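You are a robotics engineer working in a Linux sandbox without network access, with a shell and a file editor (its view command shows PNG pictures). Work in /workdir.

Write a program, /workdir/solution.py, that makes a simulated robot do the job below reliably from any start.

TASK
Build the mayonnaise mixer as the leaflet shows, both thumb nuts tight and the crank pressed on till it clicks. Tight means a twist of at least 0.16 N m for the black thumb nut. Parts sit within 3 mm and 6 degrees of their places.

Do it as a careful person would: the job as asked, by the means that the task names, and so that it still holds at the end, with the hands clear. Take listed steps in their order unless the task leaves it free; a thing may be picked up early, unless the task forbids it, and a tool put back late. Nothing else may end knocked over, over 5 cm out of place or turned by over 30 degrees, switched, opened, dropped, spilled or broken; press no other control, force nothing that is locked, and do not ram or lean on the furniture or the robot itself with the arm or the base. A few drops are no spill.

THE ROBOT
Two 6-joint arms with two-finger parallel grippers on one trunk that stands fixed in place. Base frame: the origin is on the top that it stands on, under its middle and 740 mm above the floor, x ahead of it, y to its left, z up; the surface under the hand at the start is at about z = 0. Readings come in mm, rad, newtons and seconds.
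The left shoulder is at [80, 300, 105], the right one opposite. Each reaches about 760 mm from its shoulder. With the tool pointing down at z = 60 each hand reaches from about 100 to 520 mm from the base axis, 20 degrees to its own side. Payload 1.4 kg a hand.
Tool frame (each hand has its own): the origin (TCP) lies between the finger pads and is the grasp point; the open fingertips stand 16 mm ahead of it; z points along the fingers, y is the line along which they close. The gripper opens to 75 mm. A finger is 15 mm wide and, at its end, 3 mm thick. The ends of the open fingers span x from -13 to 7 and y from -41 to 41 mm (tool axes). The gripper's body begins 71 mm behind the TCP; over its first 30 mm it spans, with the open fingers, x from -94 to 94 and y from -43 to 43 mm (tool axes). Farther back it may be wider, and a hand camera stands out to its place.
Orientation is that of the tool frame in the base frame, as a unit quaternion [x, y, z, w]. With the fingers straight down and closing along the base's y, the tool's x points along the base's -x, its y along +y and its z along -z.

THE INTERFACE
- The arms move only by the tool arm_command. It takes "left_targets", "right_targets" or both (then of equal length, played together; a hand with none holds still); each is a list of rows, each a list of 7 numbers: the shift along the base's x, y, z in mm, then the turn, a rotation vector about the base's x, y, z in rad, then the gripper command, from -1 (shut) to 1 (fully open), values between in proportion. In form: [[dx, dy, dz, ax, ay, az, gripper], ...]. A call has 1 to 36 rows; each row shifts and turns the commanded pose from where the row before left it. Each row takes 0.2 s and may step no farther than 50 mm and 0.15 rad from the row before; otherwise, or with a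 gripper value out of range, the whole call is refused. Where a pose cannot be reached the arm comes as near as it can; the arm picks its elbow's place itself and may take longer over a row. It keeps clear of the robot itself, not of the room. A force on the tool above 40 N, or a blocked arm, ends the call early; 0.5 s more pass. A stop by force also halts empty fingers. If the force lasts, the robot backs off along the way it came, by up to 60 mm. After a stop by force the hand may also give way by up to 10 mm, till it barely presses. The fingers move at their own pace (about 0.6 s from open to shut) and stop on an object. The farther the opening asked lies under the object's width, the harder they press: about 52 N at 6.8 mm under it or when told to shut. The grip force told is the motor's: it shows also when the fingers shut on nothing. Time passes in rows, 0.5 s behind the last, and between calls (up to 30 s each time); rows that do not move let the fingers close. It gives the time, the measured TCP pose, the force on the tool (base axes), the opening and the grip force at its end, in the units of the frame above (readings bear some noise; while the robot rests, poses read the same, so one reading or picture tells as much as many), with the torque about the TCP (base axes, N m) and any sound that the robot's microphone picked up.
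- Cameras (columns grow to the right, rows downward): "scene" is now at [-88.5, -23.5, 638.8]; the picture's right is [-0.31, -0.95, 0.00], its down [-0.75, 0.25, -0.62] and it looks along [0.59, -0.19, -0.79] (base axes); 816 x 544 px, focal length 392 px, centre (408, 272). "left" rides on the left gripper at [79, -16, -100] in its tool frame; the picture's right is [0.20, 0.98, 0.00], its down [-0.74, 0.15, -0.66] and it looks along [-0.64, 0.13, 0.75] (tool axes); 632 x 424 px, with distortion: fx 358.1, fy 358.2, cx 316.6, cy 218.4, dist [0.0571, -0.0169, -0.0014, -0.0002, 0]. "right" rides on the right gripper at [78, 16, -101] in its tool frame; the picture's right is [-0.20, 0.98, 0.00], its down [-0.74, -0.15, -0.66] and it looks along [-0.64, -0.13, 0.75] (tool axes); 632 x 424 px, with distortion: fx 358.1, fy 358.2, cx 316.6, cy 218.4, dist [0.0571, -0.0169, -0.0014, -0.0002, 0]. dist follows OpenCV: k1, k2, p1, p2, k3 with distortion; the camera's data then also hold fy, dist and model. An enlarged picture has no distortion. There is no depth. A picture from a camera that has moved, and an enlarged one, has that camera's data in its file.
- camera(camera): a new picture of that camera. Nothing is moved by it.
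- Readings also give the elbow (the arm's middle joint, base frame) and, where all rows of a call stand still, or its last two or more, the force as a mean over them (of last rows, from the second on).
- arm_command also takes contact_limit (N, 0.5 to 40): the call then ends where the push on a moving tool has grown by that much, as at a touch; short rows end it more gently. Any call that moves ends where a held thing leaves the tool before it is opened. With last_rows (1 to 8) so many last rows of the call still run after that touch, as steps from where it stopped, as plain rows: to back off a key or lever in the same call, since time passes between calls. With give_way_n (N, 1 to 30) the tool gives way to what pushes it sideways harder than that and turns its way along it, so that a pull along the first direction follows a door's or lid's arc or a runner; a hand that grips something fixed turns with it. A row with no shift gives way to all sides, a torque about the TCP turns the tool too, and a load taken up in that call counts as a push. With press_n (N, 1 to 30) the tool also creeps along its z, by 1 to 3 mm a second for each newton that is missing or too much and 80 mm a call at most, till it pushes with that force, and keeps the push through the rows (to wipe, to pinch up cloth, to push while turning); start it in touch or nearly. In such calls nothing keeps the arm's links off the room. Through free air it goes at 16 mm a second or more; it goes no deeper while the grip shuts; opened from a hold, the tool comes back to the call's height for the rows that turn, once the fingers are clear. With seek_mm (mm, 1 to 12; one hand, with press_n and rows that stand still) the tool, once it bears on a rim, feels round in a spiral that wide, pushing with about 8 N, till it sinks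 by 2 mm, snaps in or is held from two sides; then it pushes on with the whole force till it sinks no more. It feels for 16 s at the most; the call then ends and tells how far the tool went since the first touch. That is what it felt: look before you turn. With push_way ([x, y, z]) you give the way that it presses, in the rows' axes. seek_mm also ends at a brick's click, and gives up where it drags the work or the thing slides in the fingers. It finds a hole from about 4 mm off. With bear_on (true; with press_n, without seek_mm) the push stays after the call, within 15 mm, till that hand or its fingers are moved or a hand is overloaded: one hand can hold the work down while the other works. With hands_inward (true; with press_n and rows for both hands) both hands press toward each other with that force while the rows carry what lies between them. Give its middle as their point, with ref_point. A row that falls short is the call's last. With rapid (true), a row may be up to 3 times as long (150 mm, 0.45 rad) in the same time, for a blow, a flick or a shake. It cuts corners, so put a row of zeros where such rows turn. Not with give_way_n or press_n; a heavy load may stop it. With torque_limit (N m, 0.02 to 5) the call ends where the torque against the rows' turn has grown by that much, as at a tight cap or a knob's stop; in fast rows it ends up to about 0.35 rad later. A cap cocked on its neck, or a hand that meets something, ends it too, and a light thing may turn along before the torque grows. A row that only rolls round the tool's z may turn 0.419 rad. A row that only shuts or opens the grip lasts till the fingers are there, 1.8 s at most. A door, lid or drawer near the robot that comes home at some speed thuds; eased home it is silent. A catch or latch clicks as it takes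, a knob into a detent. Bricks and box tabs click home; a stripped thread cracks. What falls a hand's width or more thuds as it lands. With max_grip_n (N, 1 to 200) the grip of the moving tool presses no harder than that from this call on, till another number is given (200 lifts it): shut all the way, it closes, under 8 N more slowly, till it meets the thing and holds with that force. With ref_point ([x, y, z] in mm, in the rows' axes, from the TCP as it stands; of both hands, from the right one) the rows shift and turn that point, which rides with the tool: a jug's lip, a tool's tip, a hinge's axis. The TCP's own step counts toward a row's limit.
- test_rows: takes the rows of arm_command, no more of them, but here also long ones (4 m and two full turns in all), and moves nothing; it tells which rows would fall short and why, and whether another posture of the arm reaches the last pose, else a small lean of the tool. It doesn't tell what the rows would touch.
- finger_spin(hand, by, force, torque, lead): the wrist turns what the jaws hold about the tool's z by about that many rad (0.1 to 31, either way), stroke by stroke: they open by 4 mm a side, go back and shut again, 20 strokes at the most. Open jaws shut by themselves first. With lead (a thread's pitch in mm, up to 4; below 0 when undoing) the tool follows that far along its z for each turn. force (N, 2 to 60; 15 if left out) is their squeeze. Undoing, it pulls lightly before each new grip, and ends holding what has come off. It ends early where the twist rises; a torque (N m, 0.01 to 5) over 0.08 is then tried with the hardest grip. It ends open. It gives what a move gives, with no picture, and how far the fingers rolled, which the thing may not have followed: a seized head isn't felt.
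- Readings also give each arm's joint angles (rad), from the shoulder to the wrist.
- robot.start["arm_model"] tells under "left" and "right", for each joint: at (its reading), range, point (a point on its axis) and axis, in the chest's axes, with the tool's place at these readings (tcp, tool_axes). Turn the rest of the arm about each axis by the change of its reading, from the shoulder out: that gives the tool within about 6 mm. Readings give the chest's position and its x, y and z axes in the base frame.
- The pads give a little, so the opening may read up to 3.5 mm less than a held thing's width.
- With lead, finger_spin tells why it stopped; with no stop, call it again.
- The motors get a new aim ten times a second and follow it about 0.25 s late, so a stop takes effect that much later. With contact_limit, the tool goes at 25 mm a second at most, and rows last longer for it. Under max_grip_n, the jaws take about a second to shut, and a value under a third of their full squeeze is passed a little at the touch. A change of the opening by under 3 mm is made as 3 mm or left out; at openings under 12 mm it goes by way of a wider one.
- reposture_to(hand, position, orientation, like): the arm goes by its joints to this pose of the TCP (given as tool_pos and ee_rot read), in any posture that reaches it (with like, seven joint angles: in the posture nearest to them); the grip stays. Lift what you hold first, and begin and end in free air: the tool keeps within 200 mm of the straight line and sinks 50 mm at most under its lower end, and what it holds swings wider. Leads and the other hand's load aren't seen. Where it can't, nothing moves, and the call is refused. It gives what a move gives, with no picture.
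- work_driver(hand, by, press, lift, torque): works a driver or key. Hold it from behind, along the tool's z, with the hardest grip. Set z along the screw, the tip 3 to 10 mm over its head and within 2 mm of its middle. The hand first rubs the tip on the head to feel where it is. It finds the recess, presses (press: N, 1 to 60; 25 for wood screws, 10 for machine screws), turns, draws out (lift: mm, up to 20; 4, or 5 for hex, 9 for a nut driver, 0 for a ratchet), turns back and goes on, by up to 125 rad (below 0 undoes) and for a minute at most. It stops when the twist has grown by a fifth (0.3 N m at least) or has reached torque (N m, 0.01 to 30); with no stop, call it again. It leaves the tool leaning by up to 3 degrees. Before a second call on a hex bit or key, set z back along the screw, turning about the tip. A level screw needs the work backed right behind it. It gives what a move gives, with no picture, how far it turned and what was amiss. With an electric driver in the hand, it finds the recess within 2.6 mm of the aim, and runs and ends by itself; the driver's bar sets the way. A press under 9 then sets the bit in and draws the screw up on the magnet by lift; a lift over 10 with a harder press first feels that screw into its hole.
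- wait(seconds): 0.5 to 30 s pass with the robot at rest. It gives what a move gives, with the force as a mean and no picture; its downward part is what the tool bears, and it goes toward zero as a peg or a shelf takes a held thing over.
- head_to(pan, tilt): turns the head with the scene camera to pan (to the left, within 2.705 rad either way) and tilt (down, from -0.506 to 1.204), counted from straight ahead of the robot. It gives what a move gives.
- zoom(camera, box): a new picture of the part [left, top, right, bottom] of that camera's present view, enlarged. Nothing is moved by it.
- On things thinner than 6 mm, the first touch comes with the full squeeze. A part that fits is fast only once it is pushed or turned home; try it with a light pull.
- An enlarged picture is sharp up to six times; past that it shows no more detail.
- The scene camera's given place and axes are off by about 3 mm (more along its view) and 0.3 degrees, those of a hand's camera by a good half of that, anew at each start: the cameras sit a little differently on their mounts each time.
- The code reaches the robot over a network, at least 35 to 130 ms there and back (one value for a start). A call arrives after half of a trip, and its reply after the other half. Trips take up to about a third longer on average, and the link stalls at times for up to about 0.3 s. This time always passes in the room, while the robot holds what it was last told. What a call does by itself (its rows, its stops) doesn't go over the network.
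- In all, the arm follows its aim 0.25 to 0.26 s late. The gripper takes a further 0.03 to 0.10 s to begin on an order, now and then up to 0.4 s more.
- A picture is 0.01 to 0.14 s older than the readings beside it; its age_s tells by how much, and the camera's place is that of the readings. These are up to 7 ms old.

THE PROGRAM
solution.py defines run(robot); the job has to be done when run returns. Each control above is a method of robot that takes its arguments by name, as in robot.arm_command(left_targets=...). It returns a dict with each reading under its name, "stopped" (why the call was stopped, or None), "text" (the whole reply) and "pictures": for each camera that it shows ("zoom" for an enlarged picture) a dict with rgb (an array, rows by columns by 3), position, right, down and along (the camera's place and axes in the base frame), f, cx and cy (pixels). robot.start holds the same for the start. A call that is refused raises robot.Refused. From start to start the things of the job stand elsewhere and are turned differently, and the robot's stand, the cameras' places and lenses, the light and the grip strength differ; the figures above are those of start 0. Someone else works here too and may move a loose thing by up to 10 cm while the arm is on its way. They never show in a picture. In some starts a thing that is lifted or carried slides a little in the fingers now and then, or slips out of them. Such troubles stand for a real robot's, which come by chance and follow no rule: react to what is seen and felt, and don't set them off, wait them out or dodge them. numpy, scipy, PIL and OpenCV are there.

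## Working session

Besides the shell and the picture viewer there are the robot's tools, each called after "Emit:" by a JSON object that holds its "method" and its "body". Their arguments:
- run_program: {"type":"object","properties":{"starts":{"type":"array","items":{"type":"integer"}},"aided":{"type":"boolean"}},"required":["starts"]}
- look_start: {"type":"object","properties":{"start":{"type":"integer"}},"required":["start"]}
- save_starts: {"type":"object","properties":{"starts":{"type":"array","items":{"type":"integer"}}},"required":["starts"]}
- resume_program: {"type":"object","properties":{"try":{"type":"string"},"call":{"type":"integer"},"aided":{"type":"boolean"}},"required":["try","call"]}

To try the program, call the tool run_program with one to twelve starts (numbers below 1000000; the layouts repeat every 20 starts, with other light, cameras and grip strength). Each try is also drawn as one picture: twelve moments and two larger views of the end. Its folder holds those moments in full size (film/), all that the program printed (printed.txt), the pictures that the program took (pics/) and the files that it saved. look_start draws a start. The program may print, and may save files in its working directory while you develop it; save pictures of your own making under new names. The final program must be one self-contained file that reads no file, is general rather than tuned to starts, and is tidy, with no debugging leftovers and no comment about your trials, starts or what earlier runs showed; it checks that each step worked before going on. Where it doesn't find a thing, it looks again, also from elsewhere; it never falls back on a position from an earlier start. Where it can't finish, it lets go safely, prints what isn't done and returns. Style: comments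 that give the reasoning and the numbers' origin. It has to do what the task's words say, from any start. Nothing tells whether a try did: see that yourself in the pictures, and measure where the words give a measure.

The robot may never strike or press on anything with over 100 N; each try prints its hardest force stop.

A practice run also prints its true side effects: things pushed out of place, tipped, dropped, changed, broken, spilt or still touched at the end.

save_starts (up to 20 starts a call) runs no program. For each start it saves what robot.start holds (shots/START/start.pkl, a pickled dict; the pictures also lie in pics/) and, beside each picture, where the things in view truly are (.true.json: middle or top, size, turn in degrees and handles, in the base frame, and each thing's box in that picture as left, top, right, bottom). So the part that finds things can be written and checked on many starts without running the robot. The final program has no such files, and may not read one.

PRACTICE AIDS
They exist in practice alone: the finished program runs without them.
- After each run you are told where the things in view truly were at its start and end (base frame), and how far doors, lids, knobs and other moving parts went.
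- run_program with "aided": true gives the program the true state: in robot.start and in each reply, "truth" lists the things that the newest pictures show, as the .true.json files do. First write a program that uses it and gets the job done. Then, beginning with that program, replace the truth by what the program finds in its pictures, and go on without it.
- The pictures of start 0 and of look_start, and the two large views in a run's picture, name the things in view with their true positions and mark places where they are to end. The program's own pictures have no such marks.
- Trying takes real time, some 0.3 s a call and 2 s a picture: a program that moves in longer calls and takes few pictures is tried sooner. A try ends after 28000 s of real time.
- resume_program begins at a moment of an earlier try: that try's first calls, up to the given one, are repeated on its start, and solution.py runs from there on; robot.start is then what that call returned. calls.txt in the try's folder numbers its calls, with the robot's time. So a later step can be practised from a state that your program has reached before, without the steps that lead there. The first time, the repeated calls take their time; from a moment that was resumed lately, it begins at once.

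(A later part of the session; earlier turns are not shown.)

```bash
cd /workdir; sed -n 270,520p dev/p9_job.py
```

```text
                break
        self.trim(part, goal, 0.6, point, not part.kind.spins)

    def lower(self, part, height, stride):
        """Lower the part lightly to that height, or till something bears it."""
        arm, idle = self.arm, 0
        while part.height > height + 1 and idle < 2:
            before = part.height
            goal, point = self.over_seat(part, max(before - stride, height - 1))
            shift = apply(goal, point) - apply(part.T, point)
            arm.follow(arm.line(pose(shift) @ arm.tool.T, 2), learn=0, force=-2.0 * idle * Z)
            idle = 0 if before - part.height > 0.7 else idle + 1
            goal, point = self.over_seat(part, part.height)
            print('      lower', round(part.height, 1), (apply(goal, point) - apply(part.T, point))[:2].round(1), arm.reply['right_ft_force'])  #DEV

    def wriggle(self, part):
        """Turn the part to and fro under a light push: that frees a tight bore, and lets teeth mesh."""
        arm = self.arm
        yaws = deg([-5, -10, -15, -10, -5, 0, 5, 10, 15, 10, 5, 0])
        path = arm.inverse(np.array([part.T @ turn(Z * yaw) @ inv(part.local) for yaw in yaws]))
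        path = path[(arm.room(path) > 0) & (np.min(gaps(self, arm, path, arm.opening, [part])[:2], 0) > 0)]
        if len(path):
            arm.follow(path, learn=0, force=-3 * Z)
            arm.relax()
        print('      wriggle', len(path), round(part.height, 1))  #DEV

    def seat(self, part):
        """Thread the part over each of its guides in turn: by eye, and if that fails twice, by feel."""
        guides = part.kind.guides
        for guide, goal in zip(guides, [guide + HOVER for guide in guides[1:]] + [part.kind.catch]):
            for attempt in range(4):
                if part.height > guide - 2:
                    self.line_up(part, guide + HOVER)
                    self.lower(part, max(guide - 4, goal), 3)
                if part.height > guide - 2 and attempt > 1:
                    self.arm.seek()
                    self.see(part, loose(1.5, 2), middle_of(part))
                if part.height < guide - 2:
                    self.lower(part, goal or -1, 8)
                    if part.height > goal + 2 and part.kind.spins:
                        self.wriggle(part)
                        self.lower(part, goal or -1, 8)
                # The last bit it drops by itself, once the fingers no longer hold it askew. So does a long
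                # part that has locked on its pins, which pushing or pulling off its middle only makes worse.
                if part.height < min(goal + 3.5, guide - 2) or (part.guided and not part.kind.teeth):
                    break
                self.arm.relax()
                print('      stuck', round(part.height, 1))  #DEV
                self.arm.lift(guide + HOVER - part.height)
                self.see(part, loose(1.5, 3), middle_of(part))
            else:
                raise Upset(f"the {part.name} doesn't go in")

    def carry(self, part):
        """Carry the part over its seat."""
        arm, grasp, height = self.arm, inv(part.local), part.kind.guides[0] + ABOVE
        goals, costs = part.goals()
        costs = costs + place_costs(self, part, goals @ grasp, arm.grip + 1, height, care=0)
        if not np.isfinite(costs.min()):
            raise Upset(f"the {part.name} can't be put in as it is held")
        self.travel(raised(arm, arm.posture(up(height) @ goals[costs.argmin()] @ grasp), 12))
        self.see(part, loose(1.5, 2), part.T[:3, 3])

    def see_let_go(self, part):
        """Measure a part that was let go. It straightens up, and may drop the last bit by itself."""
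        part.T = self.over_seat(part, max(part.height, 0))[0] if part.kind.spins else part.T
        self.see(part, loose(3, 3), middle_of(part), {part: self.over_seat(part, part.kind.catch)[0]})
        print('   seated', step_to(part.place, part.T).round(2), np.round(part.miss(), 2))  #DEV

    # ---- making it fast

    def press_home(self, crank):
        """Press the crank on, harder each time, till it clicks. Push fits take 30 N at most, and
        some 6 N of each push are lost to the joints' friction."""
        arm = self.arm
        for force in (12, 20, 26, 31, 36, 40):
            if arm.clicked or arm.reply["right_ft_force"][2] > 32:
                break
            arm.push(force)
            print('      push', force, round(crank.height, 1), arm.reply['right_ft_force'], arm.clicked)  #DEV
        arm.push(0)
        crank.fast = arm.clicked

    def circle_to(self, postures, end, **options):
        """Go along the stroke from wherever on it the hand is."""
        start = norm(postures - self.arm.q, axis=1).argmin()
        path = postures[start + 1:end + 1] if end > start else postures[end:max(start, end + 1)][::-1]
        self.arm.follow(path, **options)

    def grip_nut(self):
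        self.arm.open_to(0, max_grip_n=NUT_GRIP)
        if abs(self.arm.opening + 2 * SIDE_GAP - NUT_OPENING) > 3.5:
            raise Upset("the fingers didn't close on the nut as they should")

    def release_nut(self):
        self.arm.relax(opening=NUT_OPENING)
        self.arm.aim_here()                     # a torque limit shifts the robot's aim, above all where it stops

    def tighten(self, postures):
        """Turn the nut on in short steps till it is tight, and return the twist that it took. The same
        steps with open fingers first tell how much of the torque that is read is the joints' friction."""
        arm, friction = self.arm, {}
        first = max(len(postures) // 2 - 4, 0)
        self.circle_to(postures, first, learn=0.3)
        for step in range(first + 2, min(first + 7, len(postures))):
            self.circle_to(postures, step, learn=0)
            friction[step] = arm.twist
        self.circle_to(postures, first, learn=0.3)
        self.grip_nut()
        for step in friction:
            self.circle_to(postures, step, learn=0)
            twist = arm.twist - friction[step]
            print('      twist', step, round(twist, 2), friction[step], arm.reply['right_ft_force'])  #DEV
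            if twist > TIGHT:
                break
        self.release_nut()
        return twist

    def screw_down(self, nut):
        """Turn the nut, stroke by stroke, till it is tight."""
        arm = self.arm
        tools, door = longest_stroke(self, nut)
        sinks = PITCH * STROKE_STEP * (len(tools) - 1) / (2 * np.pi)       # in each stroke
        print('   stroke', len(tools), door)  #DEV
        self.travel(arm.posture(up(nut.height) @ tools[door] @ up(-AWAY)), NUT_OPENING)
        self.see(nut, loose(1, 1))
        for back in (AWAY, 0):
            self.bring(arm.tool, up(nut.height) @ tools[door] @ up(-back))
        twist = 0
        for stroke in range(int((nut.height + 4) / sinks)):
            postures = arm.inverse(up(max(nut.height - sinks, 0)) @ tools)
            self.circle_to(postures, 0, learn=0.3)
            self.grip_nut()
            # At first a light push helps the thread to take.
            self.circle_to(postures, len(tools) - 1, learn=0, force=-2.0 * (stroke < 3) * Z, torque_limit=0.2)
            resists = arm.reply["stopped"]
            print('      stroke', stroke, round(nut.height, 1), arm.twist, arm.reply['right_ft_force'], arm.reply['time_s'], resists)  #DEV
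            self.release_nut()
            nut.T = up(-np.clip(nut.height, 0, sinks)) @ nut.T
            if resists:
                twist = self.tighten(postures)
            if twist > TIGHT:
                break
            if resists or stroke % 5 == 4:
                self.see(nut, loose(1, 1))
        self.circle_to(postures, door, learn=0.3)
        self.back_off()
        if twist <= TIGHT:
            raise Upset(f"the {nut.name} doesn't get tight")
        nut.fast = True
        print(f"The {nut.name} took a twist of {twist:.2f} N m.")

    # ---- all steps

    def pick_up(self, part):
        """Get the part into the hand in a way in which it can be built in."""
        # No part is put down quite as planned, so later moves may use up the room that the first one kept in hand.
        for care in (1, 0.7, 0.5, 0.3):
            plan = next(filter(None, (Planner(self, part, less).next_move() for less in (care, care / 3, 0))), None)
            if not plan:
                part.known = False              # perhaps it was seen wrongly
                raise Upset(f"the {part.name} can't be taken as it lies")
            grasp, width, stop = plan
            self.take(part, grasp, width)
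            if stop is None:
                return
            self.set_down(part, stop)
            self.see(part, doubt_at_rest(part))
            part.failed.pop()
            checkpoint(self, part.name + ' again')  #DEV
        raise Upset(f"the {part.name} can't be brought to lie as it should")

    def put_in(self, part):
        if not self.arm.held:
            self.pick_up(part)
        if part.caught:                         # from an earlier attempt: it only has to be turned the right way
            self.arm.follow(self.arm.line(part.place @ up(part.height) @ inv(part.local), 3), learn=0)
        else:
            self.carry(part)
            checkpoint(self, part.name + ' carried')  #DEV
            self.arm.clicked = False
            self.seat(part)
        if part.kind is KINDS["crank"] and not part.fast:
            self.press_home(part)
        self.let_go(part, part.bearer)
        self.see_let_go(part)

    def build_in(self, part):
        is_nut = part.kind is KINDS["nut"]
        if not part.known:
            raise Upset(f"the {part.name} isn't to be found")
        if part.threaded and not self.arm.held:         # an earlier attempt has left it there
            self.see(part, loose(2, 2), middle_of(part))
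        if not (part.caught if is_nut else part.in_place and part.fast):
            self.put_in(part)
        if is_nut and part.caught:
            self.screw_down(part)
            self.see(part, loose(1.5, 1), middle_of(part))
        if not part.in_place:
            off, askew = part.miss()
            raise Upset(f"the {part.name} is {off:.1f} mm and {np.degrees(askew):.0f} degrees off its place")
        if not part.fast:
            raise Upset(f"the {part.name} isn't fast")

    def see_to(self, part):
        """Build the part in; after an upset, put things in order and try again."""
        part.done = False
        for attempt in range(TRIES):
            checkpoint(self, part.name)  #DEV
            try:
                if attempt:
                    self.free_hand()
                if (attempt or not part.known) and not self.arm.held:
                    self.take_stock(part)
                self.build_in(part)
                part.done = True
                return
            except (Upset, self.robot.Refused) as upset:
                print(f"{part.name}: {upset}")
        raise Upset(f"the {part.name} can't be built in")

    def build(self):
        for part in self.parts:
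            if part.done: continue  #DEV
            self.see_to(part)
        # The crank turns at a touch, so it is looked at once more when the hand has left.
        self.travel(PARK)
        self.see_to(next(part for part in self.parts if part.kind is KINDS["crank"]))

    def withdraw(self):
        """Leave with empty hands, clear of the work."""
        arm = self.arm
        steps = [self.free_hand, lambda: arm.held and self.let_go(arm.held, None), lambda: self.travel(PARK)]
        for step in steps[-1:] if all(part.done for part in self.parts) else steps:
            try:
                step()
            except (Upset, self.robot.Refused) as upset:
                print(f"On leaving: {upset}")


def run(robot):
    job = Job(robot)
    try:
        job.get_ready()
        job.build()
    except (Upset, robot.Refused) as upset:
        print(f"Stopping: {upset}")
    job.withdraw()
    left = [part.name for part in job.parts if not part.done]
    print(f"Not built in: {', '.join(left)}." if left else "The mixer is built.")
```

```bash
cd /workdir; cat /tmp/h/d2.py; echo ------; cat /tmp/mock3.py; echo -----; cat /tmp/ed.py; python dev/build.py /tmp/sol_v4.py; cp /tmp/sol_v1.py solution.py
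```

```text
from d1 import *
from p9_job import *
def survey(b,part,care=0.1,nsp=3):
    P=Planner(b,part,care); held=P.take_costs(part.T); ok=np.isfinite(held)
    tools=part.T@P.poses
    print('  take',ok.sum(),'widths',np.unique(P.widths[ok]),'max lean',np.degrees(np.arccos(-tools[ok,2,2])).max(initial=0).round(),'min tilt in part',np.degrees(np.arccos(-P.poses[ok,2,2])).min(initial=999).round())
    tilts=sorted(set(part.kind.down)|{180,150,-150,120,-120,-90,90,60,-60}) if not part.kind.spins else sorted(set(part.kind.down)|{180,150,130,110})
    for spot in free_spots(b,part)[:nsp]:
        out=[]
        for tilt in tilts:
            st=roomy(b,part,[resting(part.shape,rot(Z*yaw)@rot(X*deg(tilt)),spot,12) for yaw in ROUND[::2]])
            out.append(f'{tilt}:'+str(sum(np.isfinite(P.put_costs(T,held)).any() for T in st))+f'/{len(st)}')
        print('  spot',spot[:2].round(),' '.join(out),flush=True)
if __name__=='__main__':
  for a in sys.argv[1:]:
    args=eval(a); print(args); b,part=setup(*args); survey(b,part); t=time.time()
    m=Planner(b,part,0).next_move(); print('  plan',None if m is None else (m[1],m[2] if m[2] is None else (m[2][:3,3].round(),round(np.degrees(angle(m[2][:3,2],Z))))),round(time.time()-t))
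------
"""fallen parts: mock3.py 'names' n seed"""
from mock import *
import mock
TILTS={'jar':[90],'bridge':[180,-130,0],'left beater':[88],'left small gear':[180,90,0],'large gear':[118,0],'strap':[0],'left thumb nut':[180,90,0],'crank':[89,-89,0,165],'funnel':[72,180],'drip pin':[86]}
p9_job.TRIES=2
def build(s):
    i=[p.name for p in s.parts].index(NAME); part=s.parts[i]; home=part.T
    for p in s.parts[:i]: p.T=p.place; p.attach(p.bearer); p.done=True
    rng=s.rng; tilt=TILTS[NAME][K%len(TILTS[NAME])]
    while True:
        c=(home[:3,3]+part.place[:3,3])/2+rng.normal(0,90,3); level=BOARD_TOP*s.over_board(c)
        part.T=resting(part.shape,rot(Z*(rng.uniform(0,7) if part.shape.radius<100 else rng.normal(-1.57,.3)+np.pi*rng.integers(2)))@rot(X*deg(tilt)),c,level)
        if all(overlap(part,o)<.5 for o in s.things() if o is not part) and 150<c[0]<560 and (level==0 or s.over_board(c,8)): break
    part.came_from=[home]; s.log.append(f'{NAME} t{tilt} at {c[:2].round()}')
    try: s.see_to(part)
    finally: s.ok=part.done
    for p in s.parts: p.done=True
MJob.build=build
old=MJob.set_down
def set_down(s,part,stop):
    s.log.append('->[%d %d t%d]'%(*stop[:2,3],np.degrees(angle(stop[:3,2],Z)))); old(s,part,stop)
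MJob.set_down=set_down
for NAME in [n for n in TILTS if any(k in n for k in sys.argv[1].split(','))]:
    for K in range(int(sys.argv[2])): go((K*7+int(sys.argv[3]))%20,int(sys.argv[3])+K)
-----
def sub(f,a,b,n=1):
    f='/workdir/dev/'+f
    s=open(f).read(); assert s.count(a)>=1,(f,a); open(f,'w').write(s.replace(a,b) if n==0 else s.replace(a,b,n))
def between(f,a,b,new):
    f='/workdir/dev/'+f
    s=open(f).read(); i=s.index(a); j=s.index(b,i) if b else len(s); open(f,'w').write(s[:i]+new+s[j:])
unused: []
undefined: set()
2511 lines; over 120: []
['print(f"The {nut.name} took a twist of {twist:.2f} N m.")', 'print(f"{part.name}: {upset}")', 'print(f"On leaving: {upset}")', 'print(f"Stopping: {upset}")', 'print(f"Not built in: {\', \'.join(left)}." if left else "The mixer is built.")']
```

```bash
cd /workdir; cat /tmp/h/d1.py; echo ------; cat /tmp/mock.py; echo -----; cat dev/run_drop.py
```

```text
import sys; sys.path.insert(0,'/tmp')
from tplan import *
import os; os.chdir('/workdir')
from p9_job import WATCH
def setup(s,name,c,yaw,tilt,level=12):
    b=world(s); i=[p.name for p in b.parts].index(name); part=b.parts[i]
    for p in b.parts[:i]: p.T=p.place; p.attach(p.bearer); p.done=True; p.known=True
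    part.came_from=[part.T]; part.known=True
    b.watcher.read=WATCH; b.watcher.opening=3; b.watcher.place_tool()
    part.T=resting(part.shape,rot(Z*deg(yaw))@rot(X*deg(tilt)),np.array(c,float),level); return b,part
def picks(b,part,care=0.3):
    poses,widths,costs=grasps(part.kind,True); arm=b.arm
    ways=way_in(part.T@poses,lift_for(b,part)); ch=np.flatnonzero(ways[:,0,2,2]<.05); n0=len(ch)
    ch=ch[arm.room(arm.inverse(ways[ch])).min(1)>joint_room(care)]; n1=len(ch)
    ch=ch[np.isfinite(strain(b,ways[ch,:4],widths[ch]+10,care=care))]
    lean=np.degrees(np.arccos(-poses[ch,2,2])); print('  picks',len(poses),n0,n1,len(ch),'least lean in part',np.sort(lean)[:3].round(),'tool tilts to',np.degrees(np.arccos(-ways[ch,0,2,2])).max(initial=0).round())
    return ch
def stopsinfo(b,part,ch,care=.3):
    poses,widths,costs=grasps(part.kind,True); start=part.T; last=(*part.goals(),part.kind.guides[0]+ABOVE,False)
    ch=ch[np.argsort(-np.abs(0)+poses[ch,2,2])][:150:3]
    for spot in free_spots(b,part):
        out=[]
        for tilt in part.kind.down:
            st=roomy(b,part,[resting(part.shape,rot(Z*yaw)@rot(X*deg(tilt)),spot,12) for yaw in ROUND[::2]]); s=''
            for T in st:
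                reach=any(np.isfinite(place_costs(b,part,T[None],poses[i],widths[i],LIFT,care))[0] for i in ch)
                part.T=settled(part,T); ok=choose_grasp(b,part,care,*last) is not None; part.T=start
                s+='.rbX'[reach+2*ok]
            out.append(f'{tilt}:{s}')
        print('  spot',spot[:2].round(),' '.join(out))
if __name__=='__main__':
  for a in eval(sys.argv[1]):
    print(a); b,part=setup(*a); stopsinfo(b,part,picks(b,part))
------
"""kinematic mock: mock.py 'range(20)' seed [v]"""
import sys,io,contextlib,traceback; sys.path.insert(0,'/tmp')
from tplan import *
import p9_job, p5_arm, p7_bench
from p9_job import *
p9_job.checkpoint=lambda *a:None; p5_arm.trace=lambda *a:None
np.set_printoptions(linewidth=200,suppress=True,precision=2)
class Fake:
    class Refused(Exception): pass
    def __init__(s,start): s.start=start; s.r={k:v for k,v in start.items() if k!='pictures'}; s.t=0; s.n=0; s.worst={}; s.width=0
    def arm_command(s,right_targets,**o):
        job=s.job; arm=job.arm; s.n+=1; qs=[]
        for row in right_targets:
            assert norm(row[:3])<=50 and norm(row[3:6])<=.15 and -1<=row[6]<=1,row
            s.cmd=moved(s.cmd,np.array(row[:6])); q=inverse(s.cmd,SHOULDERS['right']); assert np.isfinite(q).all(); qs.append(q)
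        s.t+=.2*len(right_targets)+.6
        op=(row[6]+1)*37.5
        if op<1: op=s.width-.7
        if o.get('push'): pass
        skip=[job.current] if job.current else []
        g=np.array(gaps(job,arm,np.array(qs)+arm.offset,max(op,arm.opening),skip))[:2].min(1)
        where=[f.name for f in traceback.extract_stack() if f.filename.endswith('p9_job.py')][2:4]
        if g.min()<-.5 and 'lower' not in where: key=(job.current.name if job.current else '',*where); s.worst[key]=np.minimum(s.worst.get(key,99),g).round(1)
        r=dict(s.r); r['right_joint angles']=np.insert(q,2,0); r['right_opening']=op; r['stopped']=None; r['time_s']=s.t; r['right_ft_force']=[0,0,0]
        down=job.current and job.current.height<.1 and op<30
        r['right_torque']=[0,0,.4 if down else 0]
        if 'torque_limit' in o and down: r['stopped']='torque'
        return r
    def reposture_to(s,**k): return s.arm_command([[0,0,0,0,0,0,2*s.job.arm.asked/75-1]])
class MJob(Job):
    current=None
    def seen(s,b,unseen=0): return 1
    def look(s,subjects=(),point=None,guess=None):
        s.robot.pics+=1+2*(point is not None); rng=s.rng
        s.arm.offset=s.off0+deg(rng.normal(0,[.1,.1,.1,.4,.3,.3])); s.arm.place_tool()
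        for p in subjects:
            if p is s.arm.held and not getattr(p,'shook',0): p.T=moved(p.T,np.r_[rng.normal(0,.7,3),deg(rng.normal(0,1,3))]); p.shook=1
            if guess and p in guess: p.T=guess[p]
    def take(s,part,grasp,width): s.robot.width=width; part.shook=0; s.moves+=1; super().take(part,grasp,width)
    def set_down(s,part,stop):
        super().set_down(part,stop); part.T=moved(part.T,np.r_[s.rng.normal(0,2,2),0,0,0,deg(s.rng.normal(0,3))])
    def press_home(s,c): c.fast=True; s.arm.follow(s.arm.line(up(-c.height)@s.arm.tool.T))
    def see_let_go(s,p): p.T=s.over_seat(p,6*(p.kind is KINDS['nut']))[0]@turn(-X*0); p.T=p.place@up(p.height)@turn(Z*rotvec(inv(p.place)@p.T)[2]); s.robot.pics+=3
    def take_stock(s,w): s.travel(PARK)
    def build_in(s,p):
        s.current=p; s.moves=0; t=time.time()
        try: super().build_in(p)
        except Upset as e: s.log.append(f'!{p.name}: {e} ({[f.name for f in traceback.extract_tb(e.__traceback__)][2:5]})'); raise
        if s.moves>1: s.log.append(f'{p.name} x{s.moves}')
        if time.time()-t>20: s.log.append(f'[{p.name} {time.time()-t:.0f}s]')
def go(s,seed,v=False,off=None):
    w=world(s); r=Fake(w.robot.start); job=MJob(r); r.job=job; r.pics=0; job.rng=rng=np.random.default_rng(seed*100+s); job.log=[]
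    for a,b in ((job.board,w.board),(job.stand,w.stand),(job.leaflet,w.leaflet)): a.T=b.T
    job.fixtures=[job.stand,job.foot,job.board,job.rack,job.leaflet,job.rests,job.room]
    for a,b in zip(job.parts,w.parts):
        a.T,a.known=b.T,b.known
    for p in job.parts:
        if not p.known: p.T=pose((500,-560,12)); p.known=True
    job.off0=job.arm.offset=deg(rng.uniform(-1,1,6)*[.7,.7,.7,5,5,5]) if off is None else deg(np.array(off))
    job.arm.lags[:]=0; job.arm.place_tool(); r.cmd=links(job.arm.read,SHOULDERS['right'])[3]
    job.watcher.read=WATCH; job.watcher.opening=3; job.watcher.place_tool()
    t=time.time()
    with contextlib.redirect_stdout(sys.stdout if v else io.StringIO()):
        try: job.travel(PARK); job.build(); job.withdraw()
        except Upset as e: job.log.append(str(e))
        except Exception: job.log.append(traceback.format_exc())
    print(s,np.degrees(job.off0[3:]).round(1),'OK' if all(p.done for p in job.parts) else 'FAILED',f'sim {r.t:.0f} calls {r.n} pics {r.pics} cpu {time.time()-t:.0f}','; '.join(job.log),{k:list(map(float,g)) for k,g in r.worst.items()},flush=True)
if __name__=='__main__':
    for s in eval(sys.argv[1]): go(s,int(sys.argv[2]),'v' in sys.argv[3:],eval(sys.argv[3]) if sys.argv[3:] and sys.argv[3]!='v' else None)
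-----
"""practice only: lets each chosen part fall once in mid-carry, to try the recovery"""
import sys; sys.path.insert(0,'/workdir/dev')
from p9_job import *
import p9_job, devlog, pickle, traceback, re, time, os
np.set_printoptions(linewidth=200,suppress=True,precision=3)
p9_job.TRIES=4
class Dropper(devlog.Counting):
    job=None; todo=set(); rng=None
    def arm_command(s,**k):
        f=devlog.Counting.__getattr__(s,'arm_command'); job=s.job; rows=k.get('right_targets')
        part=job and job.arm.held
        if part and rows and len(rows)>10 and part.name in s.todo and any(x.name=='carry' for x in traceback.extract_stack()):
            s.todo.discard(part.name); n=int(s.rng.integers(4,min(len(rows)-2,24)))
            rows=[list(r) for r in rows[:n+2]]
            for r in rows[n-1:]: r[6]=min(1,2*(job.arm.opening+12)/75-1)
            r=f(right_targets=rows); job.arm.take(r)
            print(f'DROP {part.name}: row {n} from',middle_of(part).round())
            r=dict(f(right_targets=[[0,0,0,0,0,0,-1]]*4)); r['stopped']='dropped'
            return r
        return f(**k)
def run(robot):
    robot=Dropper(robot); out=sys.stdout; sys.stdout=open('log.txt','w',buffering=1)
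    seed=int(re.search(r'start(\d+)',os.getcwd()).group(1)); robot.rng=np.random.default_rng(seed)
    try:
        job=Job(robot); job.get_ready(); robot.job=job
        parts=job.parts[:7] if seed%2==0 else job.parts
        robot.todo={p.name for p in (parts if seed%2==0 else parts[7:])}
        for p in parts:
            if (isinstance(p.bearer,Part) and not p.bearer.done) or ('nut' in p.name and not job.parts[7].done): continue
            try: job.see_to(p); print(f'OK {p.name}: ')
            except Upset as u:
                print('FAILED:',u)
                try:
                    job.free_hand()
                    if job.arm.held: job.let_go(job.arm.held,None)
                except Upset as u: print('free:',u)
                p.done=False
        job.withdraw()
    except Exception: traceback.print_exc(file=sys.stdout)
    sys.stdout=out
    print(' '.join(l[:100].strip()+';' for l in open('log.txt') if re.match(r'FAILED|Traceback|\w+Error',l)))
    devlog.save(); pickle.dump(robot.truth,open('truth.pkl','wb'))
```

```bash
cd /workdir; cat dev/p7_bench.py
```

```text
from p6_find import *  #DEV


# ------------------------------------------------------------------ what is known of the work place

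FLAT = loose(8, 0.01, z=0.01, yaw=3)            # for a thing that lies flat, and may have slid


def due(body, count):
    """How many of so many edge points a picture shows of the body, as a rule."""
    return count * (body.kind.plain if isinstance(body, Part) else PLAIN)


def share(views):
    """How much these views show of what they should; a few points alone count for little."""
    return sum(found for _, found, _ in views) / (sum(due(body, count) for body, _, count in views) + 3)


class Bench:
    """The things on the table, the arms and the cameras, each where it was last seen to be."""

    def __init__(self, robot):
        self.robot = robot
        self.arm, self.watcher = Arm(robot, "right"), Arm(robot, "left")
        self.head = Body("scene camera", T=camera_pose(robot.start["pictures"]["scene"]))
        self.board = Body("board", Shape(4, 0.3).slab(*BOARD_HALF, BOARD_TOP, 5))
        self.rack, self.rests, self.room = (Body(name, shape, parent=self.board) for name, shape in (
            ("rack", rack_shape()), ("strap's rests", rests_shape()), ("room", room_shape())))
        self.leaflet = Body("leaflet", leaflet_shape())
        self.stand = Body("stand", stand_shape())
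        self.foot = Body("stand's foot", Shape(2, 0.4).slab(120, 62, FOOT_TOP, 2), parent=self.stand)
        self.parts = parts_in_order(self.stand)
        self.fixtures, self.views, self.rng = [], [], np.random.default_rng(0)
        self.cameras = {"scene": self.head, "right": self.arm.camera, "left": self.watcher.camera}
        self.lenses = {name: (data["f"], np.array([data["cx"], data["cy"]]), np.array(data["rgb"].shape[1::-1]))
                       for name, data in robot.start["pictures"].items()}

    def things(self):
        return self.fixtures + [part for part in self.parts if part.known]

    def blockers(self):
        return self.things() + [self.arm.bulk, self.watcher.bulk]

    def over_board(self, points, border=0):
        return (abs(apply(inv(self.board.T), points)[..., :2]) < BOARD_HALF - border).all(-1)

    def picture(self, name):
        return Picture(self.robot.camera(camera=name)["pictures"][name], self.cameras[name])

    def enlarged(self, name, points, pixel):
        """One picture of all that lies between these points, with pixels of about that size (mm)."""
        f, centre, size = self.lenses[name]
        seen = apply(inv(self.cameras[name].T), points)
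        uv = (centre + f * seen[:, :2] / np.maximum(seen[:, 2:], 50)).clip(0, size)
        tile = size / np.clip(np.median(seen[:, 2]) / f / pixel, 1.01, 6)
        middle, half = (uv.max(0) + uv.min(0)) / 2, ((uv.max(0) - uv.min(0) - tile) / 2).clip(0)
        columns, rows = (np.linspace(m - h, m + h, int(np.ceil(2 * h / (t - 3))) + 1).clip(t / 2, s - t / 2)
                         for m, h, t, s in zip(middle, half, tile, size))
        tiles = [self.robot.zoom(camera=name, box=np.r_[at - tile / 2, at + tile / 2].tolist())["pictures"]["zoom"]
                 for at in np.array(list(itertools.product(columns, rows)))]
        return Picture(paste(tiles), self.cameras[name])

    def fit_best(self, pictures, bodies, judged, free, tries):
        """Fit in each of the ways given, as (reach, {frame: pose to begin from}), till the judged
        bodies show as plainly as they should. Keeps the best fit and returns how plain they are in it."""
        before = {frame: frame.local for frame in free}
        results = [(0, before, [])]
        for reach, starts in tries:
            for frame in free:
                frame.local = before[frame]
            for frame, T in starts.items():
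                frame.T = T
            views = fit(pictures, bodies, free, self.blockers(), reach, before)
            verdicts = [view for view in views if view[0] in judged]
            results.append((share(verdicts), {frame: frame.local for frame in free}, views))
            # Where one of several cameras disagrees, the fit is off along the others' line of sight.
            agreed = len(pictures) == 1 or all(found > 0.6 * due(body, count) - 5 for body, found, count in verdicts)
            if share(verdicts) > 0.85 and agreed:
                break
        score, poses, self.views = max(results, key=by_score)
        if len(results) > 2: print('      tries', [round(float(r[0]), 2) for r in results[1:]])  #DEV
        for frame in free:
            frame.local = poses[frame]
        if len(results) > 2: print('      tries', [round(float(r[0]), 2) for r in results[1:]])  #DEV
        return score

    def seen(self, body, unseen=0):
        """How plainly the body, with all that rides on it, showed in the last fit; unseen if it was hardly in view."""
        views = [view for view in self.views if view[0].rides_on(body)]
        return share(views) if sum(count for _, _, count in views) > 25 else unseen

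    def in_view(self, picture):
        return [body for body in self.things() if len(body.shape.edges(1e3 * X))
                and picture.shows(middle_of(body), -body.shape.radius / max(picture.pixel(middle_of(body)), 0.05))]

    def place_camera(self, arm, picture, subjects=()):
        """Find from its camera's picture where the hand truly is. Returns how sure that is.
        Subjects are no firm landmarks. What the picture can't tell is taken from the readings' lasting
        error and not from the last picture, so that no mistake is handed on and piles up."""
        bodies = [body for body in self.in_view(picture) if body is not arm.held]
        if not bodies:
            return 0
        last, doubt = arm.tool.T, arm.doubt()
        arm.tool.T = arm.expected()
        free = {arm.tool: doubt, **{body: subjects[body] for body in subjects if body in bodies}}

        def tries():
            yield 10, {arm.tool: last}
            for T in aim_camera(picture, arm.tool, bodies, self.blockers(), doubt + loose(3, 0.7)):
                yield 10, {arm.tool: T}

        return self.fit_best([picture], bodies, bodies, free, tries())

    def look(self, subjects=(), point=None, guess=None):
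        """Measure where the hand is, and the subjects: a dict of bodies and how far each may be off.
        With a point, the two far cameras look there as well. They stand at right angles, so that
        each sees the way that the other can't. guess: where else the subjects may well be."""
        arm, pictures = self.arm, [self.picture("right")]
        before = arm.tool.T  #DEV
        free = {arm.tool: loose(1.5, 0.4), self.stand: loose(0.3, 0.02, z=0.02, yaw=0.1)}
        if point is not None:
            self.watcher.take(arm.reply)        # soft joints creep at rest, by some degrees in ten minutes
            pictures += [self.enlarged(name, point[None], 0.3) for name in ("scene", "left")]
            free.update({self.head: loose(0.2, 0.02), self.watcher.tool: loose(0.5, 0.08)})
            wb = self.watcher.tool.T  #DEV
        laid = {body: body.local for body in subjects}
        sure = self.place_camera(arm, pictures[0], subjects)
        if sure < 0.5:                          # such a fit tells nothing about the subjects
            for body, local in laid.items():
                body.local = local
        bodies = list(dict.fromkeys(body for picture in pictures for body in self.in_view(picture)))
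        free.update({body: loose(0.5, 0.2, z=0.1, yaw=1) for body in bodies if body in self.parts and not body.parent})
        free.update(subjects)
        # A fit can lock on the wrong tooth or rim, so one that is poor is begun anew from other likely poses.
        rng = np.random.default_rng(0)
        others = [(14, {body: moved(body.T, rng.multivariate_normal(np.zeros(6), free[body])) for body in subjects})
                  for _ in range(8 if subjects else 0)]
        tries = [(6, {}), *[(8, guess)] * bool(guess), (14, {}), (30, {}), *others]
        self.fit_best(pictures, bodies, list(subjects) or bodies, free, tries)
        if point is not None and self.seen(self.stand, unseen=1) < 0.7:        # it may have been nudged
            built = [body for body in bodies if body.rides_on(self.stand)]
            free.update({self.stand: FLAT, arm.tool: loose(5, 1)})
            self.fit_best(pictures, bodies, built, free, [(14, {}), (30, {})])
        if point is not None:
            print('      watcher', (apply(self.watcher.tool.T @ inv(wb), point) - point).round(1))  #DEV
            self.watcher.learn_offset()
        if sure > 0.5:
            arm.learn_offset()
        else:
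            arm.place_tool()
        n = record(" ".join(b.name for b in subjects), pictures, self.things(), self.blockers())  #DEV
        d = step_to(before, arm.tool.T); print(f'    look {n} sure {sure:.2f} hand', d[:3].round(1), 'offset', np.degrees(arm.offset).round(1), {b.name: round(float(self.seen(b, -1)), 2) for b in [*subjects, self.stand]})  #DEV

    def grey(self, picture):
        """The board's colour in this picture, by which the light's cast is told."""
        points = apply(self.board.T, [(x, y, BOARD_TOP) for x in range(-150, 151, 10) for y in range(-330, 331, 10)])
        points = points[picture.shows(points)]
        points = points[~hidden(points, picture.camera.T[:3, 3], self.blockers())]
        if not len(points):
            return np.median(picture.log[::9, ::9], (0, 1))
        return np.median(picture.sample(picture.log, picture.project(points)), 0)

    def lay(self, part, eye):
        """Slide a loose part along its line of sight till it rests on what is under it."""
        leaning = part.kind.leans and 0.3 < abs(part.T[2, 2]) < 0.97
        levels = {self.foot: BOARD_TOP + FOOT_TOP, self.rests: REST_TOP, self.board: BOARD_TOP, None: 0}
        for bearer, level in levels.items():
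            ray = middle_of(part) - eye
            part.T = pose(ray * (level - lowest(part.shape, part.T)) / ray[2]) @ part.T
            # Only a long part reaches from one rest to the other; the others bear what has its middle on them.
            if bearer is self.rests:
                borne = part.shape.radius > 70 and overlap(Body("", part.shape, pose(-2 * Z) @ part.T), bearer) > 1
            else:
                under = [[*middle_of(part)[:2], level - 5]]
                borne = bearer and bearer.shape.distance(apply(inv(bearer.T), under))[0] < 0
            if borne and not leaning:
                break

    def find_stand(self, search):
        both = stand_shape().slab(120, 62, FOOT_TOP, 2)
        found = [search.shifted(both, pose((x, y, BOARD_TOP), rot(Z * yaw)), 70, 3.5)
                 for x in (220, 340, 460) for y in (-430, -310, -190, -70) for yaw in deg(np.arange(-120, -59, 4))]
        return max(found, key=by_score)[1]

    def find_fixtures(self, picture):
        """Find the stand, and from it the board under it and the leaflet behind it."""
        search = Search(picture, [self.arm.bulk])
        self.stand.T = self.find_stand(search)
        fit([picture], [self.stand, self.foot], {self.stand: FLAT}, [self.stand, self.foot], 24)
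        # The board's middle lies some 80 mm behind the stand, and the leaflet leans back at its far edge.
        for body, start in ((self.board, pose((0, 80, -BOARD_TOP), rot(Z * np.pi / 2))),
                            (self.leaflet, pose((0, 257, 4 - BOARD_TOP), rot(Z * np.pi / 2) @ rot(Y * 0.509)))):
            found = [search.shifted(body.shape, self.stand.T @ moved(start, np.r_[dx, dy, 0, Z * yaw]), 25, 2.5)
                     for dx in (-80, -40, 0, 40, 80) for dy in (-40, 0, 40) for yaw in deg(np.arange(-6, 6.1, 1.5))]
            body.T = max(found, key=by_score)[1]
            fit([picture], [body], {body: FLAT}, [self.stand, self.foot, self.arm.bulk], 24)
        bodies = [self.stand, self.foot, self.board, self.rack, self.leaflet]
        # The table is level and the sizes are known, which tells the camera's height and tilt.
        free = {self.stand: FLAT, self.board: FLAT, self.leaflet: loose(5, 1.5),
                self.head: loose(0.01, 0.3, z=6, yaw=0.01)}
        for reach in (32, 10):
            views = fit([picture], bodies, free, bodies + [self.arm.bulk], reach)
        print({b.name: round(f / n, 2) for b, f, n in views})  #DEV
        if share([view for view in views if view[0] is self.stand]) > SURE:
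            self.fixtures = bodies + [self.rests, self.room]

    def check_fixtures(self, picture):
        """The board and the stand are loose, too."""
        bodies = [self.board, self.rack]
        self.fit_best([picture], bodies, bodies, {self.board: FLAT}, [(6, {}), (24, {})])

        def tries():
            yield from ((6, {}), (24, {}))
            yield 24, {self.stand: self.find_stand(Search(picture, [self.arm.bulk]))}

        bodies = [body for body in self.things() if body.rides_on(self.stand)]
        if self.fit_best([picture], bodies, bodies, {self.stand: 100 * FLAT}, tries()) < 0.6:
            raise Upset("the stand isn't to be seen")

    def check_parts(self, picture):
        """Forget the places of the loose parts that this picture would show there, but doesn't."""
        for part in self.parts:
            if part.known and not part.done and len(visible_edges(part, picture, self.blockers())) \
                    > 0.6 * len(visible_edges(part, picture, [], border=-np.inf)):
                free = {part: doubt_at_rest(part)}
                part.known = self.fit_best([picture], [part], [part], free, [(6, {}), (16, {})]) > 0.6

    def find_parts(self, picture):
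        """Look for the parts that are missing, lying as they do by themselves on the board or within 110 mm of it."""
        search = Search(picture, self.blockers(), self.grey(picture))
        # Large and plain things first: what they explain can't be mistaken for something else.
        for fallen, kind in itertools.product((0, 1), sorted(KINDS.values(), key=lambda kind: -kind.shape.radius)):
            missing = [part for part in self.parts if part.kind is kind and not part.known]
            if not missing:
                continue
            cell = 110 if kind.shape.radius > 100 else 70
            xs, ys = (np.linspace(cell / 2 - half, half - cell / 2, int(2 * half / cell) + 1)
                      for half in BOARD_HALF + 110)
            cells = [c for c in apply(self.board.T, list(itertools.product(xs, ys, [BOARD_TOP])))
                     if picture.shows(c, -60) and (not kind.tint or search.coloured(c, cell, kind.tint[0]))]
            starts = [resting(kind.shape, R, c, BOARD_TOP) for c in cells for R in rests(kind, kind.tilts[fallen])]
            found = self.likely(search, missing[0], starts, cell)
            if kind.leans and not fallen:
                found += self.likely(search, missing[0], self.leaning(kind), cell)
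            for _, T in sorted(found, key=by_score, reverse=True):
                if missing:
                    part = missing[0]
                    part.T = T
                    # It is judged anew, as its twin may have taken those edges meanwhile.
                    score = search.support(part)
                    free = self.has_room(part, 3)  #DEV
                    if DEBUG or score > .55: print('  ', part.name, round(score, 2), middle_of(part).round(), round(np.degrees(angle(T[:3, 2], Z))), free)  #DEV
                    # What shows in full is there, even if it has come to lie on or against something else.
                    if score > (SURE if self.has_room(part, 3) else 0.95):
                        part.known = True
                        search.explain(missing.pop(0))

    def has_room(self, part, tolerance):
        return all(overlap(part, other) < tolerance for other in self.things() if other not in (part, self.board))

    def leaning(self, kind):
        """Poses in which a flat part leans on the board's edges, with its low side on the table."""
        starts = []
        for axis, side in itertools.product((0, 1), (-1, 1)):
            out, along = side * self.board.T[:3, axis], self.board.T[:3, 1 - axis]
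            half = BOARD_HALF[1 - axis]
            for s, tilt in itertools.product(np.arange(35 - half, half, 70), deg([22, 35, 47, 59])):
                middle = self.board.T[:3, 3] + out * (BOARD_HALF[axis] + 8) + along * s
                starts += [resting(kind.shape, rot(np.cross(Z, out) * tilt) @ rot(Z * yaw), middle, 0)
                           for yaw in kind.yaws]
        return starts

    def likely(self, search, part, starts, cell):
        """The few best poses for the part near those starts, each fitted and scored."""
        kind, picture = part.kind, search.picture
        found = [search.shifted(kind.shape, T, 0.62 * cell, kind.grain, kind.tint) for T in starts]
        scored = []
        for T in itertools.islice(distinct(kind, found), 100):
            part.T = T
            if not self.has_room(part, 6) or hidden(apply(T, kind.shape.skin), search.eye, search.known).mean() > 0.8:
                continue
            for reach in (8 * kind.grain, 6, 4):
                self.lay(part, search.eye)
                fit([picture], [part], {part: doubt_at_rest(part)}, search.known, reach)
                line_up_teeth(part, [picture], search.known)
            scored.append((search.support(part), part.T))
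            if len(scored) == 10:
                break
        return scored


class Hunt:
    """The search for one part that is lost. After a fall it may lie anyhow and on top of anything, which
    one picture can't tell. So what one suggests is only believed once another, from elsewhere, bears it out."""

    def __init__(self, bench, part, likely):
        self.bench, self.part, self.likely = bench, part, likely
        self.searches, self.guesses, self.agreed, self.followed, self.found = [], [], [], [], None

    def middles(self, picture):
        """Points 11 degrees of view apart where the part may be: on and round the board, or up on the stand."""
        bench, eye = self.bench, picture.camera.T[:3, 3]
        counts = np.ceil(picture.size / picture.f / 0.2)
        rays = np.array([picture.ray(picture.size * (np.array(ij) + 0.5) / counts)
                         for ij in np.ndindex(*counts.astype(int))])
        low, *high = (eye + rays * (z - eye[2]) / rays[:, 2:] for z in (30, 100, 170))
        high = np.concatenate(high)
        points = np.r_[low[bench.over_board(low, -250)],
                       high[(abs(apply(inv(bench.stand.T), high)[:, :2]) < (170, 100)).all(1)]]
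        return points[picture.shows(points)]

    def add(self, picture):
        bench, part, tint = self.bench, self.part, self.part.kind.tint
        # The arm moves on, so the picture keeps the camera's place and the arm's as they were.
        picture.camera, *arms = (Body(b.name, b.shape, b.T, grow=b.grow)
                                 for b in (picture.camera, bench.arm.bulk, bench.watcher.bulk))
        search = Search(picture, bench.things() + arms, bench.grey(picture))
        for _, T, first in self.guesses:
            self.check(T, first, search)
        middles = [middle for middle in self.middles(picture)
                   if (not tint or search.coloured(middle, 0.14 * norm(middle - search.eye), tint[0]))
                   and (self.found is None or norm(middle - apply(self.found, part.shape.middle)) < 100)]
        drawn = [item for middle in middles for item in search.tumbled(part.kind, middle, bench.rng)]
        fitted = []
        for T in [*self.likely, *itertools.islice(distinct(part.kind, drawn), 80)]:
            depth = np.r_[40 * unit(apply(T, part.shape.middle) - search.eye), 0, 0, 0]
            fitted.append((self.fit(T, [search], loose(8, 12) + np.outer(depth, depth))[0], part.T))
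        for T in itertools.islice(distinct(part.kind, [guess for guess in fitted if guess[0] > 0.5]), 8):
            self.guesses.append((self.fit(T, [search], loose(1, 1))[0], T, search))
            if DEBUG: print('      guess', round(self.guesses[-1][0], 2), middle_of(part).round(), round(np.degrees(angle(part.T[:3, 2], Z))))  #DEV
            for second in self.searches:
                self.check(T, search, second)
        self.searches.append(search)
        verdicts = [self.verdict(T, level) for T in itertools.islice(distinct(part.kind, self.agreed), 6)
                    for level in (False, True) if not level or abs(T[2, 2]) > 0.95]
        self.found = max([(0, None), *verdicts], key=by_score)[1]

    def fit(self, T, searches, doubt):
        """Fit the part from there to these pictures, and return its support in each. For that it may
        shift a little for each by itself, as the cameras' places are only known to a millimetre."""
        part, pictures, things = self.part, [search.picture for search in searches], self.bench.things()
        part.T = T
        for reach in (8 * part.kind.grain, 6, 4):
            fit(pictures, [part], {part: doubt}, things, reach, {part: T})
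            line_up_teeth(part, pictures, things)
        T, supports = part.T, []
        for search in searches:
            fit([search.picture], [part], {part: loose(0.7, 0.7)}, search.known, 6)
            supports.append(search.support(part))
            part.T = T
        if part.kind.flipped is not None and T[2, 2] < 0:
            part.T = T @ part.kind.flipped
        return np.array(supports)

    def check(self, T, first, second):
        """The first picture leaves open how far off the part is; the second has to show it on that line."""
        part = self.part
        part.T = T
        middle = middle_of(part)
        if angle(middle - first.eye, middle - second.eye) > deg(15) and second.picture.shows(middle, -50):
            shifts = np.outer(np.arange(-80, 81, 1.5), unit(middle - first.eye))
            supports = self.fit(pose(second.best_shift(part, shifts)) @ T, [first, second], loose(8, 12))
            if DEBUG and supports.min() > 0.5: print('      pair', first.picture.camera.name, second.picture.camera.name, supports.round(2), middle_of(part).round(), round(np.degrees(angle(part.T[:3, 2], Z))))  #DEV
            if supports.min() > SURE:
                self.agreed.append((supports.mean(), part.T))

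    def verdict(self, T, level):
        """How much speaks for about that pose in all pictures, and the pose as they have it. Edges are
        counted, not shares: a part that lies upside down may show all that it would if upright, and more."""
        bench, part = self.bench, self.part
        part.T = T
        searches = [search for search in self.searches if len(visible_edges(part, search.picture, search.known)) > 20]
        if level:
            pivot = pose(middle_of(part))
            part.T = pivot @ turn(swing(T[:3, 2], Z * np.sign(T[2, 2]))) @ inv(pivot) @ T
            bench.lay(part, middle_of(part) + 500 * Z)
        supports = self.fit(part.T, searches, doubt_at_rest(part) if level else loose(2, 4))
        # Things neither float nor reach into each other, and most lie level.
        deep = 0 if part.threaded else max(overlap(part, other) for other in bench.things())
        raw = supports.round(2)  #DEV
        supports += 0.03 * level - 0.03 * np.clip(abs(deep) - 1.5, 0, 6)
        counts = [len(visible_edges(part, search.picture, search.known)) for search in searches]
        print('      verdict', round((supports - 0.55).clip(0) @ counts * ((supports > SURE).sum() > 1)), raw, counts, middle_of(part).round(), round(np.degrees(angle(part.T[:3, 2], Z))), 'deep', round(deep, 1))  #DEV
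        return (supports - 0.55).clip(0) @ counts * ((supports > SURE).sum() > 1), part.T

    def lead(self):
        """Where to look next: at what was found, or else at the best guesses; at each place twice."""
        guesses = [T for score, T, _ in sorted(self.guesses, key=by_score, reverse=True) if score > SURE]
        for T in guesses if self.found is None else [self.found]:
            middle = apply(T, self.part.shape.middle)
            if sum(norm(middle - other) < 50 for other in self.followed) < 2:
                self.followed.append(middle)
                return middle
DEBUG=0 #DEV
```

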